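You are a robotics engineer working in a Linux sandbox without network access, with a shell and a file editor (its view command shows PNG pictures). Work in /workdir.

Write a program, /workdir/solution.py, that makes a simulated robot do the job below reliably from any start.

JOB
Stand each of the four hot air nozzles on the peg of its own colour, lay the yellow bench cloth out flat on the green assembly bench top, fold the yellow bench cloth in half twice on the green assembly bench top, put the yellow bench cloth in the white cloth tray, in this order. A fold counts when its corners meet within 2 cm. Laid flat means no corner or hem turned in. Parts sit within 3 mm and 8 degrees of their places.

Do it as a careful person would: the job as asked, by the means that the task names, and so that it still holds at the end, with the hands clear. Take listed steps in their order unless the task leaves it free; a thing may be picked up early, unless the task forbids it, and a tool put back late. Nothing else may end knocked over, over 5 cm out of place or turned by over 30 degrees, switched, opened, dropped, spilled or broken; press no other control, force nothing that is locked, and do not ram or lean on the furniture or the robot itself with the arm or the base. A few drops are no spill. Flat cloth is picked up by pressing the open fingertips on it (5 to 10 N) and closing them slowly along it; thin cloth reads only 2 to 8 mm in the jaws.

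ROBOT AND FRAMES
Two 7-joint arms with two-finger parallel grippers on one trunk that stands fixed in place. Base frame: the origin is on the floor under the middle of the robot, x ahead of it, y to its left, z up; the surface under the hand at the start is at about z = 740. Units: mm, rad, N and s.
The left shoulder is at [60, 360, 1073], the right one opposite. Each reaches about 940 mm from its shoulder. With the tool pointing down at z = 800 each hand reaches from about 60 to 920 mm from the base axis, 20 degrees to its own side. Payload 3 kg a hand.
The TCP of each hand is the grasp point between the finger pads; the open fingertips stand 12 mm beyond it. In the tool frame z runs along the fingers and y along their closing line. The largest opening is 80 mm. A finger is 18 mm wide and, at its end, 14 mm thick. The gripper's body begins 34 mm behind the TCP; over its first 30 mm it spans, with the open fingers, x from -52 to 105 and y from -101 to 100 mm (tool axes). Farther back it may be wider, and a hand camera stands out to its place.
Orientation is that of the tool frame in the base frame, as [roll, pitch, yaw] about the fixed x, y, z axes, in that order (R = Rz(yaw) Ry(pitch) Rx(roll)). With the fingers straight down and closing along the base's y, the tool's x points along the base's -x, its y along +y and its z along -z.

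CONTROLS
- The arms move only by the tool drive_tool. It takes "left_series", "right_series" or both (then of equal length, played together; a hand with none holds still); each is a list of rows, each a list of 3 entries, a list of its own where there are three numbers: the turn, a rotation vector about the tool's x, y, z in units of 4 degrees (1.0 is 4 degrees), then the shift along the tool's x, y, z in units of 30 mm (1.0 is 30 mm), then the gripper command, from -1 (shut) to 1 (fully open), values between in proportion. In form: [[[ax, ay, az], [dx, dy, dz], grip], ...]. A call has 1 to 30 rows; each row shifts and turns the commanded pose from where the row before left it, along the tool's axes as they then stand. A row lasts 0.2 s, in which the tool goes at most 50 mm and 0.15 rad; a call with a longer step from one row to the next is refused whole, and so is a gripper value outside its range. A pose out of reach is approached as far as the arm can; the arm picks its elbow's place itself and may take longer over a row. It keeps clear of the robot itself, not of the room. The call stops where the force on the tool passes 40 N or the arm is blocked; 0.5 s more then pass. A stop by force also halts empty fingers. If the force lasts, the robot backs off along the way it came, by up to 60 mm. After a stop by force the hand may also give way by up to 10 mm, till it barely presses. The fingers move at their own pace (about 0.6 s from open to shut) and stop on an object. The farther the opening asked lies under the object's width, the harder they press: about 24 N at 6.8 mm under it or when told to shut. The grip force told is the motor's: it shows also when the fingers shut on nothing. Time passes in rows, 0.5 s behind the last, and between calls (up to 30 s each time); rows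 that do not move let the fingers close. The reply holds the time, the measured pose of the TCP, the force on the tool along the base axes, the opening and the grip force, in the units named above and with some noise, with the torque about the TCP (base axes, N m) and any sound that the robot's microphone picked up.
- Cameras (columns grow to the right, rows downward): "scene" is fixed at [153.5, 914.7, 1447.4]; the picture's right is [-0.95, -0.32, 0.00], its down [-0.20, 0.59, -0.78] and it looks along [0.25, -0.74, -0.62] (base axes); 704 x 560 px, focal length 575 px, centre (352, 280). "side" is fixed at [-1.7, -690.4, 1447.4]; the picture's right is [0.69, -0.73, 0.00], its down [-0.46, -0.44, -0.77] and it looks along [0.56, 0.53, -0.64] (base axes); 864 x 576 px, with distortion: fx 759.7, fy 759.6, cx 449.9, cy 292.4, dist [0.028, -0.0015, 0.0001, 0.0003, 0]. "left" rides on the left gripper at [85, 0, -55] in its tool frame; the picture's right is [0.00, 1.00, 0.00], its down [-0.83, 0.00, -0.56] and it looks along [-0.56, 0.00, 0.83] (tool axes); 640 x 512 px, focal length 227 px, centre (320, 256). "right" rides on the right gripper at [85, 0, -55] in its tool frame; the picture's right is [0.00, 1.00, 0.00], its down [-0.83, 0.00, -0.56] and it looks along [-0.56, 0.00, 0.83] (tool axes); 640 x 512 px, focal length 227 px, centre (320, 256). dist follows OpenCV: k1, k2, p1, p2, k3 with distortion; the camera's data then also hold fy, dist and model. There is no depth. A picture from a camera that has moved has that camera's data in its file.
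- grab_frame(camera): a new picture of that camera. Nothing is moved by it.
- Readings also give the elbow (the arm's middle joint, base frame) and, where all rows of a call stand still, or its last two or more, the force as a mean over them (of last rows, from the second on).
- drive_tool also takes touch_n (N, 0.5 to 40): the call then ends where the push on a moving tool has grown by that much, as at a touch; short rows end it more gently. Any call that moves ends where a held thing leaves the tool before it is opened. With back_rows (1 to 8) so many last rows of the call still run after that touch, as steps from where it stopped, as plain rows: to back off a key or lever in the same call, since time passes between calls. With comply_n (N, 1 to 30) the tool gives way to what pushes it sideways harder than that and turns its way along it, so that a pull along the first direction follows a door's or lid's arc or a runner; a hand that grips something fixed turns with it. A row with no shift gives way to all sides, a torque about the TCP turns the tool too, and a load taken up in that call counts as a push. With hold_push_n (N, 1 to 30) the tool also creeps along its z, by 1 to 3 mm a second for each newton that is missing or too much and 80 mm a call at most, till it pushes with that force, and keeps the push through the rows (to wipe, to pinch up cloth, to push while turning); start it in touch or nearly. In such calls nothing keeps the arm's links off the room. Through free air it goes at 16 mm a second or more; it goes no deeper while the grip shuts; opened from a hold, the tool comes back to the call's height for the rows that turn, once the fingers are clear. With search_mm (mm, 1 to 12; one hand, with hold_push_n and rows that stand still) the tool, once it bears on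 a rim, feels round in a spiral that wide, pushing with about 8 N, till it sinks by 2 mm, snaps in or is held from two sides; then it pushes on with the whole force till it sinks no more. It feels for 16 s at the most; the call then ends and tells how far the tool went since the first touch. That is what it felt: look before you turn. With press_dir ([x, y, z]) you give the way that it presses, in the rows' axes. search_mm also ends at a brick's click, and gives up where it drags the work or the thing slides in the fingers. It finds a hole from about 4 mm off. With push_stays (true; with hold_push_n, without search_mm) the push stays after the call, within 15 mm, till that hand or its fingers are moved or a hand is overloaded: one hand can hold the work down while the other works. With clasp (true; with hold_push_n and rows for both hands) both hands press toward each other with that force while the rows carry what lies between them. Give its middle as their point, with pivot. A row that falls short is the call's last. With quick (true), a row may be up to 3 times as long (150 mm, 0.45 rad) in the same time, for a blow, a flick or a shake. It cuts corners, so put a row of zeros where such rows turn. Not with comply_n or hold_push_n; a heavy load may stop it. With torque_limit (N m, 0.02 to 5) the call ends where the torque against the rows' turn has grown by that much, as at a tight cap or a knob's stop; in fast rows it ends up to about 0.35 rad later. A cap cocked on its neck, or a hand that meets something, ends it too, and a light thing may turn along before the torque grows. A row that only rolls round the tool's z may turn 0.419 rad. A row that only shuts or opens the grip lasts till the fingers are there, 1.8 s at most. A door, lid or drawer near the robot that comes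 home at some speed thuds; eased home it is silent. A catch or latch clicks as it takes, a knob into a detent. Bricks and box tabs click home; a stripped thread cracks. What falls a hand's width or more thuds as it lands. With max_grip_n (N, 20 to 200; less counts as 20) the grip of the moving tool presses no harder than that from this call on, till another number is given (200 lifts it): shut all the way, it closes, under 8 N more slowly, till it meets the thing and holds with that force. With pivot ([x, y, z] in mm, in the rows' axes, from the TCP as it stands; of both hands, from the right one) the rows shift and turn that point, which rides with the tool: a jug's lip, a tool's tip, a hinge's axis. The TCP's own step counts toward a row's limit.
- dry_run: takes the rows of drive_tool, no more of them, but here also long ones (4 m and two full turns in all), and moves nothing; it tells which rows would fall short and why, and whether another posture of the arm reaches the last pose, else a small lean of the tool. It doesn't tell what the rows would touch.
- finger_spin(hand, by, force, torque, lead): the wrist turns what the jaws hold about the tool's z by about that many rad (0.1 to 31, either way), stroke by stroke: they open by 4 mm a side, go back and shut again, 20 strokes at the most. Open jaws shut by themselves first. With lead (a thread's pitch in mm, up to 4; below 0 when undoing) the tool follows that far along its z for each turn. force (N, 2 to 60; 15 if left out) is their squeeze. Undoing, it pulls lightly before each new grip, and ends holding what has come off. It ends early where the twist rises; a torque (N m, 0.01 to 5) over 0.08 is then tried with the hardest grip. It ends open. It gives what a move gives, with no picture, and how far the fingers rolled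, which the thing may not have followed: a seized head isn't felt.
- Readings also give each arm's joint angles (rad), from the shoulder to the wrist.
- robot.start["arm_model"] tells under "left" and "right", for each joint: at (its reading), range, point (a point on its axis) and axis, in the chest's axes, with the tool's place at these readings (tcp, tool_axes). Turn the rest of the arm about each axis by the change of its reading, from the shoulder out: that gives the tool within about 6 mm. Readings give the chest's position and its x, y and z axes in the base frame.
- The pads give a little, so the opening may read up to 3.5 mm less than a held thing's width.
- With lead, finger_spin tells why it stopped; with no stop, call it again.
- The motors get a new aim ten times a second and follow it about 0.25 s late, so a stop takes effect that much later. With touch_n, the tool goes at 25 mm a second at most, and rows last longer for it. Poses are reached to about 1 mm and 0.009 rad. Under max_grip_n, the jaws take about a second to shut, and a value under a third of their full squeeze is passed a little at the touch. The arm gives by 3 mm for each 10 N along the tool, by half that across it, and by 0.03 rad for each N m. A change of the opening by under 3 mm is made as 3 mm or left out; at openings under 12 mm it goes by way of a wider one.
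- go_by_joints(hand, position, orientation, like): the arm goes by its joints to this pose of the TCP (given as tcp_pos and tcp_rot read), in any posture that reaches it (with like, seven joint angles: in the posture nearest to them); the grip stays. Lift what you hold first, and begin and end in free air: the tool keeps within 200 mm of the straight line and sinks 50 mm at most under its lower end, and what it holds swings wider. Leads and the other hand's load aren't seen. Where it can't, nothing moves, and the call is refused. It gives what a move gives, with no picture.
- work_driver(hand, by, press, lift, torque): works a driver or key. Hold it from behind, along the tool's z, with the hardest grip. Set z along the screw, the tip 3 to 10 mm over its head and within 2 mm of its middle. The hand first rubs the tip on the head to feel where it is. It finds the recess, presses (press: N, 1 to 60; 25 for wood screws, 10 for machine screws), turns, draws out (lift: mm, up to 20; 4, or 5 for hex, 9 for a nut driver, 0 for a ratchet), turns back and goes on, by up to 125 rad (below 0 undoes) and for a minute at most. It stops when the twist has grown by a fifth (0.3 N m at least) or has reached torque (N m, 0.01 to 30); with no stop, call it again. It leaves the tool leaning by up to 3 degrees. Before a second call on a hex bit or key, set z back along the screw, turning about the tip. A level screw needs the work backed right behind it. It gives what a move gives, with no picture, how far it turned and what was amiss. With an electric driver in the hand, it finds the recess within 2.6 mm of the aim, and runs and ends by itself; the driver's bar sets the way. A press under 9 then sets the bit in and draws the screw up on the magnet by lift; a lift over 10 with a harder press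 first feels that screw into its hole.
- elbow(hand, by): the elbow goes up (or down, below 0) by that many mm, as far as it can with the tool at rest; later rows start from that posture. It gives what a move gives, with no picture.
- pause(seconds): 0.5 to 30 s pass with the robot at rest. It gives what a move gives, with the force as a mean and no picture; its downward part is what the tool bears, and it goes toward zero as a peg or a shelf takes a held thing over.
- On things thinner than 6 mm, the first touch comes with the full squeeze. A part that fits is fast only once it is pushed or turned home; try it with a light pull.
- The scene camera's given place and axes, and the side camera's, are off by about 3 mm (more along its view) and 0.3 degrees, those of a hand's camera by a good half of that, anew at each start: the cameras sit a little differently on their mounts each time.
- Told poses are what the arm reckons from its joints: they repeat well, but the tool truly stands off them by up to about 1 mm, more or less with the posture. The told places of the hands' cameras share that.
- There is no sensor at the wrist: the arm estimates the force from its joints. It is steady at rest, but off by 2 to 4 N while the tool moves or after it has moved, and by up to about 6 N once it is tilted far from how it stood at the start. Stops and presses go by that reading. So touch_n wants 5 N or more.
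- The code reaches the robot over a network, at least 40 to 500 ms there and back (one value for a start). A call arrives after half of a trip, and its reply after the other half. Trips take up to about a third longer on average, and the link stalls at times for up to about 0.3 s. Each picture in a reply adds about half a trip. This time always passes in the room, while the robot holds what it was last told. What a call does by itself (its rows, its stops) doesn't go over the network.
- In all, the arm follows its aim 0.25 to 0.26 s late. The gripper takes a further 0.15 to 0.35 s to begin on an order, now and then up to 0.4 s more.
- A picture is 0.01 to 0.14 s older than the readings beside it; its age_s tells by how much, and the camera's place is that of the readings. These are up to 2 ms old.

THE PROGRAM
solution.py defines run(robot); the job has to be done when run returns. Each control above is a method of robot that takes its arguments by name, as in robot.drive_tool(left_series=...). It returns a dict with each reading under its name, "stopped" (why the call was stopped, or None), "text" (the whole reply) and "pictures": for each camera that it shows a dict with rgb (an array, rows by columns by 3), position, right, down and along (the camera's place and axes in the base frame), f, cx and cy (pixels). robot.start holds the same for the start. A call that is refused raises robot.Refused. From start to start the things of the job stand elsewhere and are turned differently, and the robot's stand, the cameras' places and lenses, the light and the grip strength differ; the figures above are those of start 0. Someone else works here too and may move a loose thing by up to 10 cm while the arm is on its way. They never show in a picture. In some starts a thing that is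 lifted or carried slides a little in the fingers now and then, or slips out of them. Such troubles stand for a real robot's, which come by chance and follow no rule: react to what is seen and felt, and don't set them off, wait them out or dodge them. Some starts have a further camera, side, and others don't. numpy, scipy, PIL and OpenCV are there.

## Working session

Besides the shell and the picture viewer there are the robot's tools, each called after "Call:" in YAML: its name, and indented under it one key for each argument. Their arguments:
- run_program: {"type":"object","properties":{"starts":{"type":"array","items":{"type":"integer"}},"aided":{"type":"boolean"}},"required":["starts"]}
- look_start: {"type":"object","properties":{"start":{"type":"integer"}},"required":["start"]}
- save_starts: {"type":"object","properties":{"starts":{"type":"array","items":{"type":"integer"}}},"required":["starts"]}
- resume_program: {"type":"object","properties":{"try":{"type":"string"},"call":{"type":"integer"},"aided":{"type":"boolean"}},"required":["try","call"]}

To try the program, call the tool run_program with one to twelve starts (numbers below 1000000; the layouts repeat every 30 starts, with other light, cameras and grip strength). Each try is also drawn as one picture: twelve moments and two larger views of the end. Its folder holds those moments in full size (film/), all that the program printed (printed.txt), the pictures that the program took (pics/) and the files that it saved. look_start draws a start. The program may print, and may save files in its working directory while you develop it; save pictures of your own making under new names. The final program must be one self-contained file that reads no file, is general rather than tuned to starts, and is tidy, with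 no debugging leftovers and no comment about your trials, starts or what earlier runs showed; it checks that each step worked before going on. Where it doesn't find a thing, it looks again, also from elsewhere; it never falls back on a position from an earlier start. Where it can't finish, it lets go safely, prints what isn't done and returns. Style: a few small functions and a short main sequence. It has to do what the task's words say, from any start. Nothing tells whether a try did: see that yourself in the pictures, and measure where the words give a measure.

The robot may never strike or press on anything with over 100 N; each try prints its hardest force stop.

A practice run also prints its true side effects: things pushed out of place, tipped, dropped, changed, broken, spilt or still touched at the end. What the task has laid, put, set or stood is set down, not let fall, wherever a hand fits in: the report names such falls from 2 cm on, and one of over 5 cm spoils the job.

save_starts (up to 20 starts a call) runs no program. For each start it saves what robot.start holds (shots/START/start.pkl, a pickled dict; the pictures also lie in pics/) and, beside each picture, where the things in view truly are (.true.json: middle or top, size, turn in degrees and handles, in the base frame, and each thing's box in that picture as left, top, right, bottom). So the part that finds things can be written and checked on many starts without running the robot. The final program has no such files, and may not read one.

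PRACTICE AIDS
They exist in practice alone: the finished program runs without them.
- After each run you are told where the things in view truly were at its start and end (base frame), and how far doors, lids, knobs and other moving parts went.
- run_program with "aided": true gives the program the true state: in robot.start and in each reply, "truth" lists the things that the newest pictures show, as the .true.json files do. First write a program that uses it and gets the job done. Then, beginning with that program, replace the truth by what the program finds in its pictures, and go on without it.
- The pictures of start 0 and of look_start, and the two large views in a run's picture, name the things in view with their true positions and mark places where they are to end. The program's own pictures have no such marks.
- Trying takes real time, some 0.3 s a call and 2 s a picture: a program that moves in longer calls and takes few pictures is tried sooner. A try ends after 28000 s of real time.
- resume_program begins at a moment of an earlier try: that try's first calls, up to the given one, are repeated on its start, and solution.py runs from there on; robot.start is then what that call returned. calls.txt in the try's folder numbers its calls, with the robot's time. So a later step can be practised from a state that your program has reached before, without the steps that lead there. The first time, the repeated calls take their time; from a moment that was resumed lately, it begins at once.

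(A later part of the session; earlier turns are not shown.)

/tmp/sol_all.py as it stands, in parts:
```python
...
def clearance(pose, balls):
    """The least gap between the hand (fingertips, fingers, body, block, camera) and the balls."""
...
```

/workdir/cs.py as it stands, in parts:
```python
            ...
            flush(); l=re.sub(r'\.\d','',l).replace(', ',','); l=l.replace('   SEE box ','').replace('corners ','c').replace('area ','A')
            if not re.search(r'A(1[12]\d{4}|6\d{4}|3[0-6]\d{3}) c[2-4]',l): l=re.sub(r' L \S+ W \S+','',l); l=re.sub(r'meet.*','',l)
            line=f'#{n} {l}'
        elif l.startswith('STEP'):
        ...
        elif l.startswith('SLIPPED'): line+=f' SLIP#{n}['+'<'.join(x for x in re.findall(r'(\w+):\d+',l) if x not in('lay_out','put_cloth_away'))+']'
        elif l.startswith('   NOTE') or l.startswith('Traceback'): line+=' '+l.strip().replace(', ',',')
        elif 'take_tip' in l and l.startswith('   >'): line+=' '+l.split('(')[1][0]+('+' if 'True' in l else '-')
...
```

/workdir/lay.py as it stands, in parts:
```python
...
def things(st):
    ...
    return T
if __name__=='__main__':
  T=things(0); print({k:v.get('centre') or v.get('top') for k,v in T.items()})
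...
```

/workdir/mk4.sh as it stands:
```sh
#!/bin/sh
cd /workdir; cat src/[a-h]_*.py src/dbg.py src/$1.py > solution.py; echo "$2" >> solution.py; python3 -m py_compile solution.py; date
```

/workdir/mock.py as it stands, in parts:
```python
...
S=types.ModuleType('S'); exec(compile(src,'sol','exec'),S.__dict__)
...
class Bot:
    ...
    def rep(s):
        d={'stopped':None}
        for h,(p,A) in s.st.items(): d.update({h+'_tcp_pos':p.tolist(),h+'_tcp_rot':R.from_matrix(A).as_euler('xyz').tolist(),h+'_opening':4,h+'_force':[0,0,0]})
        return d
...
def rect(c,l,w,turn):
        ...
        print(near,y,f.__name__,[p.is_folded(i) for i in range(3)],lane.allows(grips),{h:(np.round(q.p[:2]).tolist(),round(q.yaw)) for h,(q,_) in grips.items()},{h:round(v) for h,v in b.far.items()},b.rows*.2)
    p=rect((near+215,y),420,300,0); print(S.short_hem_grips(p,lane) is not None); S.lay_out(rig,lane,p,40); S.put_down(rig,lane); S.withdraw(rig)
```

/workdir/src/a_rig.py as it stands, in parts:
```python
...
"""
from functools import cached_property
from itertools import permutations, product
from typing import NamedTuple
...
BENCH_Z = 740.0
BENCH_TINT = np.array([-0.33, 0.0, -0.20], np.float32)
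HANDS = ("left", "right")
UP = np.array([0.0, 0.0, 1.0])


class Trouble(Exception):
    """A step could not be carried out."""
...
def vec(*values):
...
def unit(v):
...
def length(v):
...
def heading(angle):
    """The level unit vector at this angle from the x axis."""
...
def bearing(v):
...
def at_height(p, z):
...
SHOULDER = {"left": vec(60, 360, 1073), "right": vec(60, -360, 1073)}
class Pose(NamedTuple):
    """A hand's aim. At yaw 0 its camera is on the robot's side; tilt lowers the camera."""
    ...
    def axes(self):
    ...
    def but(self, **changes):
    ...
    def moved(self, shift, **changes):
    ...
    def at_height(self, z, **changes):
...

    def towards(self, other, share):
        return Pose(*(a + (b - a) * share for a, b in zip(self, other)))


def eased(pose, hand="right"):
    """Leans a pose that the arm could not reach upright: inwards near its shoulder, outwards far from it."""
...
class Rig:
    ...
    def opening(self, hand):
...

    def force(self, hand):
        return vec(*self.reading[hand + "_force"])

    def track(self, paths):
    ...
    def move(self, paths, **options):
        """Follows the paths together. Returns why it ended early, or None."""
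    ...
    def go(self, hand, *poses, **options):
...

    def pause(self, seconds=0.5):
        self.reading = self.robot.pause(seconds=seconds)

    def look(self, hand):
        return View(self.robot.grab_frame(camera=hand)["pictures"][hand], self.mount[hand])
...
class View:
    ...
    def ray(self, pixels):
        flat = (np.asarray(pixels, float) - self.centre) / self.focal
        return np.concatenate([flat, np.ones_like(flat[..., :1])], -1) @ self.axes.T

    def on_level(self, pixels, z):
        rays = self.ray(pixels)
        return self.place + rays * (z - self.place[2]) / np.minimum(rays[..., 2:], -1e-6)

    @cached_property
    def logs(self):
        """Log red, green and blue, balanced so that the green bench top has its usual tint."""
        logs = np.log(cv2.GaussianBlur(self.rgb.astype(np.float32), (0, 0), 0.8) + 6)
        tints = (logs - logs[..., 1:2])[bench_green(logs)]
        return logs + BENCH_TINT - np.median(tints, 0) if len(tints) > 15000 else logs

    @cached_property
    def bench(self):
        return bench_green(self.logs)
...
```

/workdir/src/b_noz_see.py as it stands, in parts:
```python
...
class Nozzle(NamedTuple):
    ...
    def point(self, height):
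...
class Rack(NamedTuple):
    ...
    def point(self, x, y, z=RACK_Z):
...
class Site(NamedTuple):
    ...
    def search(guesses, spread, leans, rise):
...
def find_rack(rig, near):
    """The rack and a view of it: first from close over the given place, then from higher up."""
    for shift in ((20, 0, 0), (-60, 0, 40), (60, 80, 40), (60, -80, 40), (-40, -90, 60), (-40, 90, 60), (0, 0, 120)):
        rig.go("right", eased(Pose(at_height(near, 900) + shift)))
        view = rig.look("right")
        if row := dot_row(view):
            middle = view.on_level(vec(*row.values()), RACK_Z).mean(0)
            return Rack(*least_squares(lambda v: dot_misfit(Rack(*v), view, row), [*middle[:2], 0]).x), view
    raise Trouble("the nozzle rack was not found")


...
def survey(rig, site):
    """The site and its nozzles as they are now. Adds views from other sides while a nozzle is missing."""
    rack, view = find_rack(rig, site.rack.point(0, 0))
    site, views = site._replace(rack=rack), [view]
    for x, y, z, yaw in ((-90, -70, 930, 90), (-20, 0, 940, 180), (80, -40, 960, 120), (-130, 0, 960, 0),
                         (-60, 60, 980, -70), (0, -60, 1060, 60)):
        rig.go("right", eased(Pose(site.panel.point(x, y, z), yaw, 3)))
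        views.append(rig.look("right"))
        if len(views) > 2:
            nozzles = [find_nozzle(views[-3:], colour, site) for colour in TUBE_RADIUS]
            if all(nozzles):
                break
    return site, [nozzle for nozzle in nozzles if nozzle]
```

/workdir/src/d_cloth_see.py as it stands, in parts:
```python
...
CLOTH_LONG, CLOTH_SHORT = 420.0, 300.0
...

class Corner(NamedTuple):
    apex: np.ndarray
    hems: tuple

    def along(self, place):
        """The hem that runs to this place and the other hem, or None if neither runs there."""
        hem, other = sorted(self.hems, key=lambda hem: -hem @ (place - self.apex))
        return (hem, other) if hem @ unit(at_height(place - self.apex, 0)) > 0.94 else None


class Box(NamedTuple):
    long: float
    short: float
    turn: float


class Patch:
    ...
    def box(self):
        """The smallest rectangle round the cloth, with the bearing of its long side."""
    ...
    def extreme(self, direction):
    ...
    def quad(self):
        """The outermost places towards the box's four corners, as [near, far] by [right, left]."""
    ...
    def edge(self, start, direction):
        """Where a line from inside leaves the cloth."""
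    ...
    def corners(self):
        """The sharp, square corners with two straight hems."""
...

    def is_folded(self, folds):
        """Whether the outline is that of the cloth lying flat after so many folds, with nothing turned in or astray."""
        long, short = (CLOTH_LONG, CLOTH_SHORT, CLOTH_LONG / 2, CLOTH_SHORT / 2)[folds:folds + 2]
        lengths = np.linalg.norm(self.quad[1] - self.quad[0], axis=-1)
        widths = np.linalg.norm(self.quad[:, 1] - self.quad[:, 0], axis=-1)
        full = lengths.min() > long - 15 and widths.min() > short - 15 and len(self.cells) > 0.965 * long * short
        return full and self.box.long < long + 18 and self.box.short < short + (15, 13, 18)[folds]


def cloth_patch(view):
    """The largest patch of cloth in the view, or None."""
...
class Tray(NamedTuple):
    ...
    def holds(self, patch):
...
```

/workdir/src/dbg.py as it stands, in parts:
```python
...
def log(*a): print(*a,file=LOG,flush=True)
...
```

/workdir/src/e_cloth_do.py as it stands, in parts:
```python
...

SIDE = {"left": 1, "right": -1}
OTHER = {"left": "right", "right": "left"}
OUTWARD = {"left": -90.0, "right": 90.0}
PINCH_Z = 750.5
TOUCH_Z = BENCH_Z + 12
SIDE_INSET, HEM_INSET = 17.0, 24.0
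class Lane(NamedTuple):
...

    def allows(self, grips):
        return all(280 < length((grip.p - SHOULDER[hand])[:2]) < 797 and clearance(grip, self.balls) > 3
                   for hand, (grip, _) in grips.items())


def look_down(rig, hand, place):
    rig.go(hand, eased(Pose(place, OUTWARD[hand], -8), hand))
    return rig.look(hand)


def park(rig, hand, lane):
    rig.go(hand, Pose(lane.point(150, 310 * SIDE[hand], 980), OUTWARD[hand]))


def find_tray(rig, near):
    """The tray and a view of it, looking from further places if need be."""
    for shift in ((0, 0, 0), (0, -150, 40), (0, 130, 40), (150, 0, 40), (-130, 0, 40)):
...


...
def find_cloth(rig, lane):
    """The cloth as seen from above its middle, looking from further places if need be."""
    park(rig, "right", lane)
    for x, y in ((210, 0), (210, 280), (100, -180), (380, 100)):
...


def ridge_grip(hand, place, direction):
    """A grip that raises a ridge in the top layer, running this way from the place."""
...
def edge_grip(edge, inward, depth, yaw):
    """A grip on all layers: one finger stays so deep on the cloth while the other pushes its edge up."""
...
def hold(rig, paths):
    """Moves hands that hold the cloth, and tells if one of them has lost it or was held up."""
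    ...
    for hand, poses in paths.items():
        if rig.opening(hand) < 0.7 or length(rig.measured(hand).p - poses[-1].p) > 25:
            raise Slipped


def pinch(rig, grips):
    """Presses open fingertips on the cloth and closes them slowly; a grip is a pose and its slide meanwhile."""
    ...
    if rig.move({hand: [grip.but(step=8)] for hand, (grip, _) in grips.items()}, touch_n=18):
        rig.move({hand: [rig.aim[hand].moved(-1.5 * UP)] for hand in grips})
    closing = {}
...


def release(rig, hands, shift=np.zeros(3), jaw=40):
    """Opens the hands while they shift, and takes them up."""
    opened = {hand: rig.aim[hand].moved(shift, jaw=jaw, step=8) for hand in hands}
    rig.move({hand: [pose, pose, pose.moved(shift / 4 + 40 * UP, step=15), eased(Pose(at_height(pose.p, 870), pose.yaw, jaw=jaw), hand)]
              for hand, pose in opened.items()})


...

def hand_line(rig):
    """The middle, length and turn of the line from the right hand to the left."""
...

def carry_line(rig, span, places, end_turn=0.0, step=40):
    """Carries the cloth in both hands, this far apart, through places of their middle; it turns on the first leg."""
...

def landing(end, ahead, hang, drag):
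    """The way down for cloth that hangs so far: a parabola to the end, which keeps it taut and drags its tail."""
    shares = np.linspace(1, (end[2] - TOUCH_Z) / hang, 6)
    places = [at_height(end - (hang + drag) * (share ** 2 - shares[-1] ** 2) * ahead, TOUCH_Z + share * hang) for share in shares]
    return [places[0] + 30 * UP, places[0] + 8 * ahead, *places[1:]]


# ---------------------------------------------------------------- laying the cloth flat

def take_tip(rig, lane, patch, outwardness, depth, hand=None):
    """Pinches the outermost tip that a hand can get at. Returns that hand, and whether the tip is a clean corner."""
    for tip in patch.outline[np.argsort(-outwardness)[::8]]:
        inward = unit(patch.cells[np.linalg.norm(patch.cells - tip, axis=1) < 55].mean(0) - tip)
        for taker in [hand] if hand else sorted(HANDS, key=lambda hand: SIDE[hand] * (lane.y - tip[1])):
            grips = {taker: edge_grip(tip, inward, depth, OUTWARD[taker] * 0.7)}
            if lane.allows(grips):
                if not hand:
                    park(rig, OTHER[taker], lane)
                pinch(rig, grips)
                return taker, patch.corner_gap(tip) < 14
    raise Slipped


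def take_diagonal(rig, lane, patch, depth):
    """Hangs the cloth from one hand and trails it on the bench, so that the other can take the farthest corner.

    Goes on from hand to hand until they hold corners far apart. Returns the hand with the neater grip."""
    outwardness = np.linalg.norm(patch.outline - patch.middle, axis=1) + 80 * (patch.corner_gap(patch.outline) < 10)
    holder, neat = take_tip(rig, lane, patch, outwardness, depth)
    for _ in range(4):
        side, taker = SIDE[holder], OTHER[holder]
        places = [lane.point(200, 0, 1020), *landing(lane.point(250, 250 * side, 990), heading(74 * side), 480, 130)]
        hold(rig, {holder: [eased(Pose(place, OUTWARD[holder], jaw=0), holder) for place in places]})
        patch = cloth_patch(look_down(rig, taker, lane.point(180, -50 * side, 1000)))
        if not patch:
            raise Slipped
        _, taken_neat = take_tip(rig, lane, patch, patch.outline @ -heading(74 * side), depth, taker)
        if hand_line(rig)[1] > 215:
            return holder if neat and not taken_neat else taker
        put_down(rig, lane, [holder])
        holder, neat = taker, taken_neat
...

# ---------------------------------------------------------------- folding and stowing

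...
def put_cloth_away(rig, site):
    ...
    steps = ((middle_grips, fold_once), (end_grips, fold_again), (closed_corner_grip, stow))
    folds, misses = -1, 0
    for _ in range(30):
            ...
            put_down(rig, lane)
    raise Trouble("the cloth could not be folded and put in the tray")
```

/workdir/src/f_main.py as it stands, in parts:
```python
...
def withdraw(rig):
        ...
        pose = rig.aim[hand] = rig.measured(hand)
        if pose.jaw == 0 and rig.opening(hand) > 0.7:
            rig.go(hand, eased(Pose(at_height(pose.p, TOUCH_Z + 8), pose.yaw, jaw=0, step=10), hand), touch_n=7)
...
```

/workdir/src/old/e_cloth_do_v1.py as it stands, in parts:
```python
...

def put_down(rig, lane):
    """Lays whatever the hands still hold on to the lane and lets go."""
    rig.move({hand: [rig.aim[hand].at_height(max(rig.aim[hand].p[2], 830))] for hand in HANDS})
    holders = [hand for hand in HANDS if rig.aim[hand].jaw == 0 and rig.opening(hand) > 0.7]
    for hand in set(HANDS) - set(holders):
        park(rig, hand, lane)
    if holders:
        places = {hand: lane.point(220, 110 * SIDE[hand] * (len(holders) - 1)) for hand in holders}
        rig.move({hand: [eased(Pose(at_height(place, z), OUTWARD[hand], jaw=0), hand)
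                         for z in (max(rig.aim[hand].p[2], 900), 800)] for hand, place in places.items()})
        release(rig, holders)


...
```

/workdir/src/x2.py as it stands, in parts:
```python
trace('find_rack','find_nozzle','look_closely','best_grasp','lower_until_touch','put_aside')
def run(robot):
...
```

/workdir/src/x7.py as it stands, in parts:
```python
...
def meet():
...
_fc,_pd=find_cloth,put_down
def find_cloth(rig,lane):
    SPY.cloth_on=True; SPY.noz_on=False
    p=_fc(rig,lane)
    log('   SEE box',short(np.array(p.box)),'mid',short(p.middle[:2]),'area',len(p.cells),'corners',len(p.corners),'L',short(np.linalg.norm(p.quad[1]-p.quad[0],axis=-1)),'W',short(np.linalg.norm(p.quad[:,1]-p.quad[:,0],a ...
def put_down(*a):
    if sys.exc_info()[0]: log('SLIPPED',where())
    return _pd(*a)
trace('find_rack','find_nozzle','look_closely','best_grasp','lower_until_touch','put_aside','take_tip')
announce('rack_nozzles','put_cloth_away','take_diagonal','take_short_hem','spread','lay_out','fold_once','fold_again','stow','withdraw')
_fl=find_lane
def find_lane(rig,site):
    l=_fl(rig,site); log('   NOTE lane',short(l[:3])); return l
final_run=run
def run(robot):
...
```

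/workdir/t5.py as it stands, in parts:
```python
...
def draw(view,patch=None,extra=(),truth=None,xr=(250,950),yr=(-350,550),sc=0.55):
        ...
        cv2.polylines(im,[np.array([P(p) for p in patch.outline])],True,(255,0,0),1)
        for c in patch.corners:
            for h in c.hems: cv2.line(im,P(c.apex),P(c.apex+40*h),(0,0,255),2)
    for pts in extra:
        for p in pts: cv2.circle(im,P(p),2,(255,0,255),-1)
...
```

View /workdir/view/a.png

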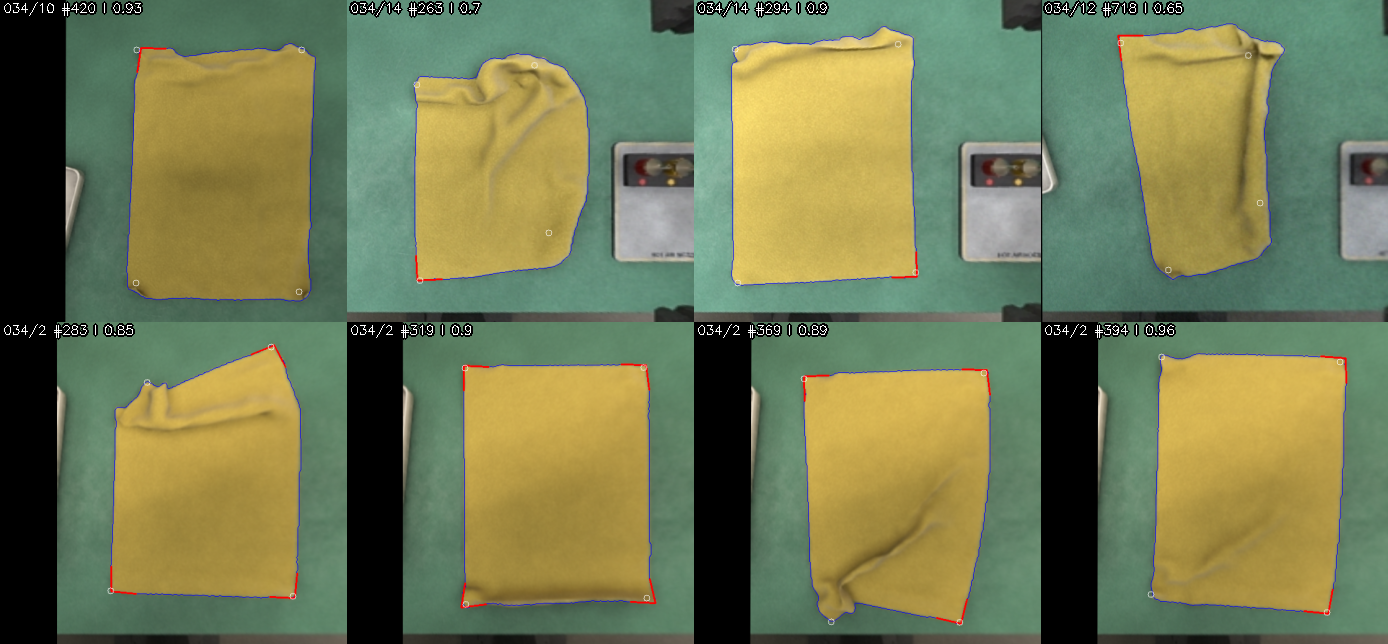

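```bash
cd /workdir; cp src/e_cloth_do.py src/old/e_cloth_do_v2.py; cp src/d_cloth_see.py src/old/d_cloth_see_v2.py; python3 - <<'E'
def sub(s,a,b):
    assert s.count(a)==1,(s.count(a),a); return s.replace(a,b)
def cut(s,a,b,new=''):
    i=s.index(a); j=s.index(b,i); return s[:i]+new+s[j:]
s=open('src/a_rig.py').read()
s=sub(s,'''HANDS = ("left", "right")
''','''HANDS = ("left", "right")
SIDE = {"left": 1, "right": -1}
''')
s=sub(s,'''    def pause(self, seconds=0.5):
        self.reading = self.robot.pause(seconds=seconds)

''','''    def travel(self, hand, pose):
        """Takes an empty hand to a pose in free air, and sets its elbow upright if that has drifted aside."""
        pose = eased(pose, hand)
        self.go(hand, pose)
        if abs(self.reading[hand + "_joint angles"][2]) > 0.5:
            swing = bearing(pose.p - SHOULDER[hand])
            shoulder, wrist = -SIDE[hand] * np.radians([swing, swing - pose.yaw])
            turn = Rotation.from_matrix(pose.axes).as_euler("xyz")
            with suppress(self.robot.Refused):
                self.reading = self.robot.go_by_joints(hand=hand, position=pose.p.tolist(), orientation=turn.tolist(),
                                                       like=[float(shoulder), 0, 0, 2.2, 0, 1, float(wrist)])
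                self.aim[hand] = pose

''')
s=sub(s,'from functools import','from contextlib import suppress\nfrom functools import')
s=sub(s,'permutations, product','product')
s=sub(s,'''    def towards(self, other''','''    def touching(self, z):
        """The pose at the height where the lowest edge of its fingertips is at z."""
        return self.at_height(z + abs(self.axes[2]) @ (9, self.jaw / 2 + 14, 12))

    def towards(self, other''')
open('src/a_rig.py','w').write(s)

s=open('src/b_noz_see.py').read()
s=sub(s,'rig.go("right", eased(Pose(at_height(near, 900) + shift)))','rig.travel("right", Pose(at_height(near, 900) + shift))')
s=sub(s,'rig.go("right", eased(Pose(site.panel.point(x, y, z), yaw, 3)))','rig.travel("right", Pose(site.panel.point(x, y, z), yaw, 3))')
open('src/b_noz_see.py','w').write(s)

s=open('src/d_cloth_see.py').read()
s=cut(s,'class Corner(','class Box(')
s=cut(s,'    @cached_property\n    def corners','    def is_folded','''    def hem_flaw(self, end):
        """How far the near (0) or the far (1) end is from being a straight short hem."""
        right, left = self.quad[end]
        gaps = np.linalg.norm(np.linspace(right, left, 20)[:, None] - self.outline, axis=-1).min(1)
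        return gaps.max() + abs(length(left - right) - (CLOTH_SHORT - 5))

''')
open('src/d_cloth_see.py','w').write(s)

s=open('src/e_cloth_do.py').read()
s=sub(s,'SIDE = {"left": 1, "right": -1}\n','')
s=sub(s,'''        return all(280 < length((grip.p - SHOULDER[hand])[:2]) < 797 and clearance(grip, self.balls) > 3
                   for hand, (grip, _) in grips.items())''','''        """Whether the hands reach these grips, with nothing but cloth under them or between the fingers."""
        return all(280 < length((grip.p - SHOULDER[hand])[:2]) < 797 and clearance(grip.but(jaw=jaw), self.balls) > 3
                   for hand, (grip, _) in grips.items() for jaw in (grip.jaw, 0))''')
s=sub(s,'rig.go(hand, eased(Pose(place, OUTWARD[hand], -8), hand))','rig.travel(hand, Pose(place, OUTWARD[hand], -8))')
s=cut(s,'def park(','def find_tray','''def park(rig, hand):
    rig.travel(hand, Pose(vec(470, 520 * SIDE[hand], 1000), OUTWARD[hand]))


''')
s=s.replace('park(rig, "right", lane)','park(rig, "right")')
s=sub(s,'''        rig.move({hand: [rig.aim[hand].moved(-1.5 * UP)] for hand in grips})''','''        rig.move({hand: [grip.at_height(max(PINCH_Z, rig.aim[hand].p[2] - 3.5), step=2)] for hand, (grip, _) in grips.items()})''')
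s=cut(s,'def put_down(','def hand_line','''def put_down(rig, lane):
    """Lets go and takes the hands away; cloth that hangs from the last one is first lowered in the lane's middle."""
    for hand in sorted(HANDS, key=rig.holds):
        pose = rig.aim[hand]
        if rig.holds(hand) and not rig.holds(OTHER[hand]) and pose.p[2] > 810:
            places = at_height(pose.p, 1100), lane.point(200, 0, 1100), lane.point(200, 0, 790)
            rig.go(hand, *(eased(Pose(place, pose.yaw, jaw=0), hand) for place in places))
        release(rig, [hand])
        park(rig, hand)


''')
s=sub(s,'if rig.opening(hand) < 0.7 or','if not rig.holds(hand) or')
s=sub(s,'eased(Pose(at_height(pose.p, 870), pose.yaw, jaw=jaw), hand)]','eased(Pose(pose.p + 100 * UP, pose.yaw, jaw=jaw), hand)]')
s=cut(s,'def landing(','# ---------------------------------------------------------------- folding','''def landing(end, ahead, hang, drag):
    """The way down for cloth that hangs so far: a curve to the end that keeps it taut and drags its tail."""
    shares = np.linspace(1, (end[2] - TOUCH_Z) / hang, 5)
    backs = (hang + drag) * (shares + shares ** 2) / 2
    places = [at_height(end - (back - backs[-1] + 20) * ahead, TOUCH_Z + share * hang) for share, back in zip(shares, backs)]
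    return [places[0] + 30 * UP - 8 * ahead, *places, end]


# ---------------------------------------------------------------- laying the cloth flat

def take_tip(rig, lane, patch, outwardness, hands):
    """Pinches the outermost tip that one of these hands can get at, and returns that hand."""
    for tip in patch.outline[np.argsort(-outwardness)[::8]]:
        inward = unit(patch.cells[np.linalg.norm(patch.cells - tip, axis=1) < 55].mean(0) - tip)
        for hand in sorted(hands, key=lambda hand: SIDE[hand] * (lane.y - tip[1])):
            grips = {hand: edge_grip(tip, inward, 40, OUTWARD[hand] * 0.7)}
            if lane.allows(grips):
                if OTHER[hand] in hands:
                    park(rig, OTHER[hand])
                pinch(rig, grips)
                return hand
    raise Slipped


def take_diagonal(rig, lane, patch, favoured):
    """Hangs the cloth from one hand and trails it on the bench, so that the other can take the farthest corner.

    Goes on from hand to hand until they hold opposite corners."""
    offsets = patch.outline - patch.middle
    holder = take_tip(rig, lane, patch, np.linalg.norm(offsets, axis=1) + offsets @ favoured, HANDS)
    for _ in range(4):
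        side, taker = SIDE[holder], OTHER[holder]
        ahead = heading(38 * side)
        places = [lane.point(150, 0, 1050), *landing(lane.point(420, 180 * side, 800), ahead, 490, 10)]
        hold(rig, {holder: [eased(Pose(place, -140 * side, jaw=0), holder) for place in places]})
        patch = cloth_patch(look_down(rig, taker, lane.point(140, -60 * side, 1040)))
        if not patch or length(patch.extreme(-ahead) - places[-1]) < 190:
            raise Slipped
        take_tip(rig, lane, patch, patch.outline @ -ahead, [taker])
        if hand_line(rig)[1] > 400:
            return
        release(rig, [holder])
        park(rig, holder)
        holder = taker
    raise Slipped


def hem_grip(hand, corner, other_corner, patch):
    """A grip just inside a corner, along the hem that runs to the other one."""
    hem = unit(at_height(other_corner - corner, 0))
    inward = np.cross(UP, hem) * np.sign(np.cross(hem, patch.middle - corner)[2])
    return ridge_grip(hand, corner + SIDE_INSET * hem + HEM_INSET * inward, hem)


def take_short_hem(rig, lane):
    """Lays the cloth down doubled along its held diagonal, and moves one hand to the corner next to the other's."""
    mover, keeper = HANDS if lane.y > 0 else HANDS[::-1]
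    carry_line(rig, 380, [lane.point(330, 0, 1050)])
    rig.move({hand: [rig.aim[hand].moved(vec(0, 45 * SIDE[hand], 0), step=6)] for hand in HANDS}, touch_n=5)
    carry_line(rig, hand_line(rig)[1] - 8, landing(lane.point(70, 0, 795), heading(180), 250, 45))
    rig.go(mover, rig.aim[mover].but(p=lane.point(70, 175 * SIDE[mover], 778)))
    release(rig, [mover])
    patch = cloth_patch(look_down(rig, mover, lane.point(230, 60 * SIDE[mover], 1060)))
    grips = patch and {mover: hem_grip(mover, patch.extreme(heading(27 * SIDE[keeper])), rig.aim[keeper].p, patch)}
    if not grips or not lane.allows(grips):
        raise Slipped
    pinch(rig, grips)


def short_hem_grips(patch):
    """Grips for both hands on the corners of the neater end of the cloth, if that is a short hem across the lane."""
    end = min((0, 1), key=patch.hem_flaw)
    right, left = patch.quad[end]
    if patch.hem_flaw(end) < 36 and patch.box.long > 340 and abs(patch.box.turn) < 45:
        return {"left": hem_grip("left", left, right, patch), "right": hem_grip("right", right, left, patch)}
    return None


def spread(rig, lane, way):
    """Lifts the cloth by its held short hem and draws it out along the lane, away from the robot or (-1) towards it."""
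    middle, span, turn = hand_line(rig)
    span, hang = min(span + 3, CLOTH_SHORT - 2 * SIDE_INSET), CLOTH_LONG - HEM_INSET
    places = landing(lane.point(455 if way > 0 else 22, 0, 770), way * heading(0), hang, 25)
    carry_line(rig, span, [at_height(middle, 850)], turn)
    carry_line(rig, span, [places[0] + vec(60 * way, 0, -40), *places])
    release(rig, HANDS)


def smooth(rig, lane, patch):
    """Draws one end outwards under shut fingertips that wipe out to its corners, which unrolls the other end too."""
    end = int(patch.middle[0] < lane.near + 238)
    outward, aside = (2 * end - 1) * heading(patch.box.turn), heading(patch.box.turn + 90)
    draw = np.clip(abs(patch.quad[end, :, 0].mean() - lane.near - (5, 480)[end]), 25, 70)
    paths = {}
    for hand, corner in zip(("right", "left"), patch.quad[end]):
        place = patch.edge(corner - 60 * outward - 34 * SIDE[hand] * aside, outward) - 11 * outward
        places = place, place + 0.6 * draw * outward + 3 * SIDE[hand] * aside, place + draw * outward + 32 * SIDE[hand] * aside
        wipe = [eased(Pose(place, patch.box.turn + OUTWARD[hand], jaw=0, step=8), hand).touching(BENCH_Z) for place in places]
        above = [wipe[0].moved(rise * UP, step=45) for rise in (100, 22)]
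        paths[hand] = [*above, *wipe, wipe[-1].moved(25 * UP, step=12), wipe[-1].moved(120 * UP, step=45)]
    rig.move(paths)


def lay_out(rig, lane, patch, favoured):
    """Spreads the cloth by a short hem, which has to be found first unless it lies ready."""
    if (grips := short_hem_grips(patch)) and lane.allows(grips):
        pinch(rig, grips)
        spread(rig, lane, 1 if hand_line(rig)[0][0] > patch.middle[0] else -1)
    else:
        take_diagonal(rig, lane, patch, favoured)
        take_short_hem(rig, lane)
        spread(rig, lane, 1)


''')
s=cut(s,'    folds, misses = -1, 0','    raise Trouble("the cloth could not','''    folds, wipes = -1, 0
    for attempt in range(40):
        patch = find_cloth(rig, lane)
        folds = next((count for count in range(3) if count <= folds + 1 and patch.is_folded(count)), -1)
        if folds == 2 and patch.middle[1] > lane.y + 200:
            lane = find_lane(rig, site)
            if lane.tray.holds(patch):
                return
        try:
            if folds >= 0 and lane.allows(grips := steps[folds][0](patch)):
                steps[folds][1](rig, lane, patch, grips)
            elif wipes < 3 and patch.is_nearly_flat() and lane.contains(patch):
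                folds, wipes = -1, wipes + 1
                smooth(rig, lane, patch)
            else:
                folds, wipes = -1, 0
                lay_out(rig, lane, patch, min(attempt, 1) * 0.3 * heading(137 * attempt))
        except Slipped:
            put_down(rig, lane)
''')
s=sub(s,'''    def allows(self''','''    def contains(self, patch):
        offsets = patch.outline - self.point(240)
        return (np.abs(offsets[:, :2]) < (270, 205)).all()

    def allows(self''')
open('src/e_cloth_do.py','w').write(s)

s=open('src/d_cloth_see.py').read()
s=sub(s,'    def is_folded','''    def is_nearly_flat(self):
        return len(self.cells) > 0.9 * CLOTH_LONG * CLOTH_SHORT and self.box.short < CLOTH_SHORT + 20

    def is_folded''')
open('src/d_cloth_see.py','w').write(s)
s=open('src/a_rig.py').read()
s=sub(s,'''    def force(self, hand):
        return vec(*self.reading[hand + "_force"])
''','''    def holds(self, hand):
        return self.aim[hand].jaw == 0 and self.opening(hand) > 0.7
''')
open('src/a_rig.py','w').write(s)
s=open('src/f_main.py').read()
s=sub(s,'if pose.jaw == 0 and rig.opening(hand) > 0.7:','if rig.holds(hand):')
open('src/f_main.py','w').write(s)

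s=open('src/x7.py').read()
s=sub(s,"'corners',len(p.corners),","'flaw',round(p.hem_flaw(0)),round(p.hem_flaw(1)),")
s=sub(s,"    p=_fc(rig,lane)\n","    p=_fc(rig,lane)\n")
s=sub(s,"meet()); return p","meet(),SPY.truth.get('yellow bench cloth',{}).get('lies_open'))\n    if SPY.last['t']>CAP: raise Trouble('cap')\n    return p")
s=sub(s,"'fold_once',","'smooth','fold_once',")
s=sub(s,"final_run=run","""_tt=take_tip
def take_tip(rig,*a):
    h=_tt(rig,*a); log('   NOTE',h[0]+str(round(hand_line(rig)[1]) if rig.holds(OTHER[h]) else '')); return h
CAP=9999; NOZ=True
_rn=rack_nozzles
def rack_nozzles(rig,site): return _rn(rig,site) if NOZ else site
def calibrate(rig,rack,_c=calibrate): NOZ and _c(rig,rack)
final_run=run""")
s=sub(s,",'put_aside','take_tip')",",'put_aside')")
open('src/x7.py','w').write(s)
s=open('t5.py').read()
s=cut(s,'        for c in patch.corners','    for pts in extra','        for p in patch.quad.reshape(4,3): cv2.circle(im,P(p),3,(0,0,255),-1)\n')
open('t5.py','w').write(s[:s.index("if __name__")])
s=open('cs.py').read()
s=cut(s,"            if not re.search","            line=f'#{n} {l}'","            if not re.search(r'A(1[012]\\d{4}|6\\d{4}|3[0-6]\\d{3}) ',l): l=re.sub(r' flaw.*(?= \\S+$)','',l)\n")
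s=sub(s,"l=re.sub(r'\\.\\d','',l)","l=re.sub(r'(?<!\\b0)\\.\\d(?!\\d*$)','',l)")
s=sub(s,"line+=' '+l.strip().replace(', ',',')","line+=' '+l.strip().replace(', ',',').replace('NOTE ','')")
open('cs.py','w').write(s)
s=open('mock.py').read()
s=s.replace("h+'_force':[0,0,0]","h+'_joint angles':[0]*7").replace("print(S.short_hem_grips(p,lane) is not None); S.lay_out(rig,lane,p,40);","b.far={}; print(S.short_hem_grips(p) is not None,lane.contains(p)); S.lay_out(rig,lane,p,S.UP); S.smooth(rig,lane,p); print(b.far); S.cloth_patch=lambda v:rect((near+230,y),480,60,38); rig.look=lambda h:None; b.far={}; S.take_diagonal(rig,lane,rect((near+200,y+50),200,150,20),S.UP); S.cloth_patch=lambda v:rect((near+200,y),300,200,90); S.take_short_hem(rig,lane); print(b.far);")
open('mock.py','w').write(s)
E
grep -n "\.force(\|\.pause(" src/[a-f]_*.py; python3 mock.py 2>&1 | grep -v "fold_\|stow"; python3 - <<'E'
from lay import *
for st in range(30):
    T=things(st); p=T.get('nozzle panel'); 
    if p: print(st,[round(v['centre'][1]-p['centre'][1]) for k,v in T.items() if k.endswith('nozzle') and v['centre'][1]-p['centre'][1]>80],end='; ')
E
```

```text
True True
{'left': np.float64(802.7576598133927), 'right': np.float64(819.6320591162882)}
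{'right': np.float64(783.2641324900886), 'left': np.float64(776.9104726766662)}
True True
{'left': np.float64(808.412530100798), 'right': np.float64(774.9117163819963)}
{'right': np.float64(738.4791446531125), 'left': np.float64(786.6824330246028)}
True True
{'left': np.float64(798.0489093365926), 'right': np.float64(849.9616014929671)}
{'right': np.float64(812.5280501305571), 'left': np.float64(769.4887315878645)}
True True
{'left': np.float64(836.6742007327872), 'right': np.float64(804.3513333947834)}
{'right': np.float64(768.6049695105015), 'left': np.float64(814.4811330583228)}
0 [87]; 1 [147]; 2 [99, 97]; 3 []; 4 []; 5 [146]; 6 [145, 85]; 7 []; 8 [86]; 9 [137]; 10 [88]; 11 [93]; 12 [141]; 13 [108, 85]; 14 [150]; 15 [85, 145]; 16 []; 17 [146]; 18 [143]; 19 []; 20 []; 21 [136]; 22 []; 23 []; 24 []; 25 [133]; 26 []; 27 []; 28 []; 29 []; 
```

```bash
cd /workdir; ./mk4.sh x7 "CAP=450; NOZ=False"
```

```text
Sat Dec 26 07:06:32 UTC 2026
```

Call:
run_program:
  starts: [10,14,4,12]
  aided: true

```text
start 10: the program ran to its end; ended at 369 s after 159 calls; force stops 3, the hardest at 40 N; side effects: none; picture: runs/036_start10/film.png
truly, at the start (base frame, mm): fine nozzle middle [294.0, -461.0, 752.0], turned 77.0 degrees; small nozzle middle [391.0, -372.0, 769.0], turned -23.0 degrees; medium nozzle middle [292.0, -423.0, 751.0], turned 76.0 degrees; wide nozzle middle [294.0, -312.0, 752.0], turned -87.0 degrees; yellow bench cloth middle [445.0, -10.0, 760.0], its own corners [[499.0, 23.0, 741.0], [549.0, -42.0, 751.0], [413.0, -92.0, 741.0], [452.0, 122.0, 743.0]], 18% lying open; green assembly bench top top [600.0, -40.0, 740.0], turned -90.0 degrees; white cloth tray top [469.0, 277.0, 744.0], turned 76.0 degrees; nozzle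 rack middle [485.0, -400.0, 760.0], turned -90.0 degrees; nozzle panel middle [435.0, -400.0, 744.0], turned -90.0 degrees; cloth tray middle [469.0, 277.0, 755.0], turned -104.0 degrees
truly, at the end (base frame, mm): fine nozzle middle [294.0, -461.0, 752.0], turned 77.0 degrees; small nozzle middle [391.0, -372.0, 769.0], turned -23.0 degrees; medium nozzle middle [292.0, -423.0, 751.0], turned 76.0 degrees; wide nozzle middle [294.0, -312.0, 752.0], turned -87.0 degrees; yellow bench cloth middle [461.0, 283.0, 749.0], its own corners [[543.0, 198.0, 766.0], [550.0, 197.0, 746.0], [548.0, 195.0, 745.0], [536.0, 219.0, 760.0]], 26% lying open; green assembly bench top top [600.0, -40.0, 740.0], turned -90.0 degrees; white cloth tray top [469.0, 278.0, 744.0], turned 76.0 degrees; cloth tray middle [469.0, 278.0, 755.0], turned -104.0 degrees; nozzle rack middle [485.0, -400.0, 760.0], turned -90.0 degrees; nozzle panel middle [435.0, -400.0, 744.0], turned -90.0 degrees
The job is done.

start 14: the program ran to its end; ended at 545 s after 214 calls; force stops 3, the hardest at 40 N; side effects: none; picture: runs/036_start14/film.png
truly, at the start (base frame, mm): fine nozzle middle [400.0, -265.0, 751.0], turned -72.0 degrees; small nozzle middle [471.0, -100.0, 751.0], turned 58.0 degrees; medium nozzle middle [469.0, -327.0, 769.0], turned 75.0 degrees; wide nozzle middle [464.0, -207.0, 769.0], turned 54.0 degrees; yellow bench cloth middle [619.0, 97.0, 764.0], its own corners [[696.0, 117.0, 741.0], [702.0, 44.0, 752.0], [562.0, 46.0, 741.0], [674.0, 203.0, 756.0]], 17% lying open; green assembly bench top top [700.0, 110.0, 740.0], turned -90.0 degrees; white cloth tray top [608.0, 439.0, 744.0], turned 72.0 degrees; nozzle rack middle [585.0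, -250.0, 760.0], turned -90.0 degrees; nozzle panel middle [535.0, -250.0, 744.0], turned -90.0 degrees; cloth tray middle [608.0, 439.0, 755.0], turned -108.0 degrees
truly, at the end (base frame, mm): fine nozzle middle [400.0, -265.0, 751.0], turned -72.0 degrees; small nozzle middle [838.0, -71.0, 751.0], turned 175.0 degrees; medium nozzle middle [469.0, -327.0, 769.0], turned 75.0 degrees; wide nozzle middle [464.0, -207.0, 769.0], turned 54.0 degrees; yellow bench cloth middle [694.0, 235.0, 755.0], its own corners [[490.0, 196.0, 747.0], [645.0, 208.0, 741.0], [792.0, 124.0, 747.0], [700.0, 230.0, 741.0]], 27% lying open; green assembly bench top top [700.0, 110.0, 740.0], turned -90.0 degrees; white cloth tray top [608.0, 439.0, 744.0], turned 72.0 degrees; cloth tray middle [608.0, 439.0, 755.0], turned -108.0 degrees; nozzle panel middle [535.0, -250.0, 744.0], turned -90.0 degrees; nozzle rack middle [585.0, -250.0, 760.0], turned -90.0 degrees
Not done: folding the cloth and putting it in the tray (cap).

start 4: the program ran to its end; ended at 557 s after 220 calls; force stops 5, the hardest at 40 N; side effects: none; picture: runs/036_start4/film.png
truly, at the start (base frame, mm): fine nozzle middle [450.0, -312.0, 769.0], turned 57.0 degrees; small nozzle middle [501.0, -231.0, 769.0], turned -90.0 degrees; medium nozzle middle [444.0, -229.0, 769.0], turned -38.0 degrees; wide nozzle middle [501.0, -277.0, 769.0], turned -90.0 degrees; yellow bench cloth middle [578.0, 43.0, 763.0], its own corners [[631.0, 69.0, 741.0], [668.0, -5.0, 752.0], [537.0, -43.0, 741.0], [605.0, 163.0, 768.0]], 16% lying open; green assembly bench top top [700.0, 60.0, 740.0], turned -90.0 degrees; white cloth tray top [583.0, 383.0, 744.0], turned 98.0 degrees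; nozzle panel middle [535.0, -300.0, 744.0], turned -90.0 degrees; nozzle rack middle [585.0, -300.0, 760.0], turned -90.0 degrees; cloth tray middle [583.0, 383.0, 755.0], turned -82.0 degrees
truly, at the end (base frame, mm): fine nozzle middle [450.0, -312.0, 769.0], turned 57.0 degrees; small nozzle middle [501.0, -231.0, 769.0], turned -90.0 degrees; medium nozzle middle [444.0, -229.0, 769.0], turned -38.0 degrees; wide nozzle middle [501.0, -277.0, 769.0], turned -90.0 degrees; yellow bench cloth middle [690.0, -43.0, 755.0], its own corners [[517.0, 78.0, 742.0], [543.0, 12.0, 741.0], [771.0, -185.0, 741.0], [751.0, -171.0, 744.0]], 31% lying open; green assembly bench top top [700.0, 60.0, 740.0], turned -90.0 degrees; white cloth tray top [583.0, 383.0, 744.0], turned 98.0 degrees; nozzle panel middle [535.0, -300.0, 744.0], turned -90.0 degrees; nozzle rack middle [585.0, -300.0, 760.0], turned -90.0 degrees; cloth tray middle [583.0, 383.0, 755.0], turned -82.0 degrees
Not done: folding the cloth and putting it in the tray (cap).

start 12: the program ran to its end; ended at 459 s after 172 calls; force stops 3, the hardest at 40 N; side effects: none; picture: runs/036_start12/film.png
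truly, at the start (base frame, mm): fine nozzle middle [522.0, -399.0, 769.0], turned -161.0 degrees; small nozzle middle [513.0, -159.0, 751.0], turned 156.0 degrees; medium nozzle middle [460.0, -378.0, 769.0], turned -34.0 degrees; wide nozzle middle [453.0, -236.0, 769.0], turned 112.0 degrees; yellow bench cloth middle [602.0, 69.0, 760.0], its own corners [[662.0, 72.0, 741.0], [674.0, -6.0, 759.0], [538.0, 7.0, 742.0], [629.0, 208.0, 742.0]], 21% lying open; green assembly bench top top [700.0, 60.0, 740.0], turned -90.0 degrees; white cloth tray top [658.0, 394.0, 744.0], turned 108.0 degrees; nozzle rack middle [585.0, -300.0, 760.0], turned -90.0 degrees; nozzle panel middle [535.0, -300.0, 744.0], turned -90.0 degrees; cloth tray middle [658.0, 394.0, 755.0], turned -72.0 degrees
truly, at the end (base frame, mm): fine nozzle middle [522.0, -399.0, 769.0], turned -161.0 degrees; small nozzle middle [515.0, -160.0, 751.0], turned 145.0 degrees; medium nozzle middle [460.0, -378.0, 769.0], turned -34.0 degrees; wide nozzle middle [453.0, -236.0, 769.0], turned 112.0 degrees; yellow bench cloth middle [563.0, 23.0, 744.0], its own corners [[396.0, 175.0, 743.0], [374.0, -101.0, 755.0], [763.0, -125.0, 751.0], [749.0, 148.0, 759.0]], 90% lying open; green assembly bench top top [700.0, 60.0, 740.0], turned -90.0 degrees; white cloth tray top [658.0, 394.0, 744.0], turned 108.0 degrees; nozzle panel middle [535.0, -300.0, 744.0], turned -90.0 degrees; nozzle rack middle [585.0, -300.0, 760.0], turned -90.0 degrees; cloth tray middle [658.0, 394.0, 755.0], turned -72.0 degrees
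Not done: folding the cloth and putting it in the tray (cap).
```

```bash
cd /workdir; python3 cs.py '036_*'
```

```text
== 036_start10
 put_cloth_away lane (350,-75.2,Tray(469.0,276.1,-13.8))
#10 [212,174,-55] mid [444,-2] A23317 0.18 diagonal l r411 short_hem spread:1
#44 [421,262,-3] mid [622,-75] A95863 0.76 diagonal F#48 l r422 short_hem spread:1
#79 [406,254,1] mid [637,-121] A82833 0.66 diagonal F#83 r F#92 l442 short_hem spread:1
#112 [409,301,4] mid [625,-96] A117998 flaw 14 20 L [397,387] W [288,284] [] meet [269,282,370,387,460,476] 0.95 smooth
#117 [425,300,4] mid [583,-103] A123029 flaw 4 17 L [414,411] W [296,282] [] meet [285,296,411,415,499,511] 0.99 smooth
#121 [426,301,4] mid [612,-99] A123993 flaw 4 4 L [416,414] W [292,293] [0] meet [293,296,414,417,503,515] 1.0 fold_once
#131 [307,212,29] mid [528,-79] A63925 flaw 98 93 L [297,301] W [203,205] [1] meet [6,9,290,295,298,303] 0.51 fold_again
#141 [218,154,-60] mid [466,-115] A31887 flaw 154 162 L [203,209] W [143,140] [2] meet [9,22,25,27,37,38] 0.26 stow
#155 [215,157,-10] mid [460,282] A31464 flaw 158 161 L [208,202] W [140,138] [2] meet [3,21,22,23,30,31] 0.26 lane (350,-75.8,Tray(468.7,274.8,-13.8)) withdraw
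   [1343] #159 t=369.4 driv
== 036_start12
 put_cloth_away lane (374.0,29.0,Tray(658.8,393.0,17.7))
#8 [235,167,81] mid [598,84] A26637 0.21 diagonal l r405 short_hem spread:1
#39 [415,299,0.4] mid [642,21] A114465 flaw 28 58 L [408,401] W [272,244] [] meet [241,273,377,405,458,477] 0.91 smooth
#44 [423,299,-0.9] mid [604,25] A121075 flaw 24 23 L [412,392] W [289,275] [] meet [273,273,384,411,468,496] 0.97 smooth
#49 [426,301,-1] mid [634,26] A123907 flaw 27 5 L [415,403] W [280,295] [] meet [273,297,391,416,481,506] 1.0 smooth
#55 [424,301,-2] mid [598,29] A123556 flaw 23 8 L [415,397] W [290,290] [] meet [275,292,390,416,478,507] 0.99 spread:1
#66 [410,302,-0.3] mid [643,23] A119069 flaw 20 9 L [396,383] W [292,298] [] meet [277,279,372,403,458,494] 0.93 smooth
#71 [419,302,0.4] mid [600,21] A123548 flaw 22 14 L [413,389] W [298,284] [] meet [277,286,386,413,468,508] 0.97 smooth
#76 [425,301,-1] mid [637,22] A124131 flaw 22 6 L [416,394] W [290,293] [] meet [274,295,391,415,479,507] 1.0 smooth F#77
#80 [423,302,-0.8] mid [637,22] A124019 flaw 23 6 L [415,395] W [288,292] [] meet [275,294,389,414,475,508] 1.0 diagonal l r381 l414 short_hem lost#114 spread:1
#124 [411,257,-2] mid [654,68] A84335 0.67 diagonal F#128 l r423 short_hem spread:1
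#157 [415,299,-3] mid [650,61] A109353 flaw 26 30 L [368,401] W [278,273] [] meet [263,277,353,399,431,492] 0.87 F#161 spread:-1
#170 [401,316,-1] mid [573,19] A115978 flaw 23 17 L [391,369] W [312,290] [] meet [273,277,354,390,450,474] 0.9 withdraw
   [1554] #172 t=459.0 driv
== 036_start14
 put_cloth_away lane (372.0,77.5,Tray(607.4,440.9,-18.5))
#8 [184,163,23] mid [620,104] A21940 0.17 diagonal l r420 short_hem spread:1
#39 [419,296,0.7] mid [653,64] A111711 flaw 56 89 L [412,406] W [245,210] [] meet [202,260,370,400,410,483] 0.9 diagonal l r352 l376 r390 F#84 l370 SLIP#88[take_diagonal]
#95 [432,229,-58] mid [655,30] A65857 flaw 205 255 L [440,424] W [100,43] [] meet [103,130,217,227,304,432] 0.5 diagonal r F#107 l409 short_hem SLIP#116[take_short_hem]
#123 [454,227,66] mid [480,77] A55188 0.42 diagonal l r369 F#146 l406 short_hem spread:1
#166 [421,246,-2] mid [660,100] A90669 0.72 diagonal r l345 r445 short_hem spread:1
#212 [365,161,-9] mid [684,228] A34426 flaw 250 200 L [355,313] W [56,104] [] meet [59,140,156,169,213,310] 0.27 withdraw
   [2040] #214 t=544.9 driv
== 036_start4
 put_cloth_away lane (373.0,34.2,Tray(584.0,383.8,7.9))
#8 [220,136,-77] mid [582,55] A20184 0.16 diagonal l r344 F#30 l384 F#42 r432 short_hem spread:1
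#64 [432,241,-5] mid [661,55] A90863 0.72 diagonal l r397 l392 F#97 r404 short_hem spread:1
#117 [400,263,-0.8] mid [664,42] A90303 0.71 diagonal r l348 F#140 r419 short_hem SLIP#153[hold<pinch<take_short_hem]
#160 [491,212,-87] mid [497,22] A68413 flaw 91 64 L [488,210] W [219,235] [] meet [166,219,228,349,353,444] 0.55 diagonal F#165 l r343 l365 r333 l324 SLIP#210[take_diagonal]
#218 [413,128,-40] mid [687,-43] A39105 0.31 withdraw
   [2092] #220 t=557.0 driv
```

```bash
cd /workdir; Y=-300,330 X=340,900 python3 cv.py 0.36 7 036_start4:8:218 036_start14:8:123
```

```text
32
```

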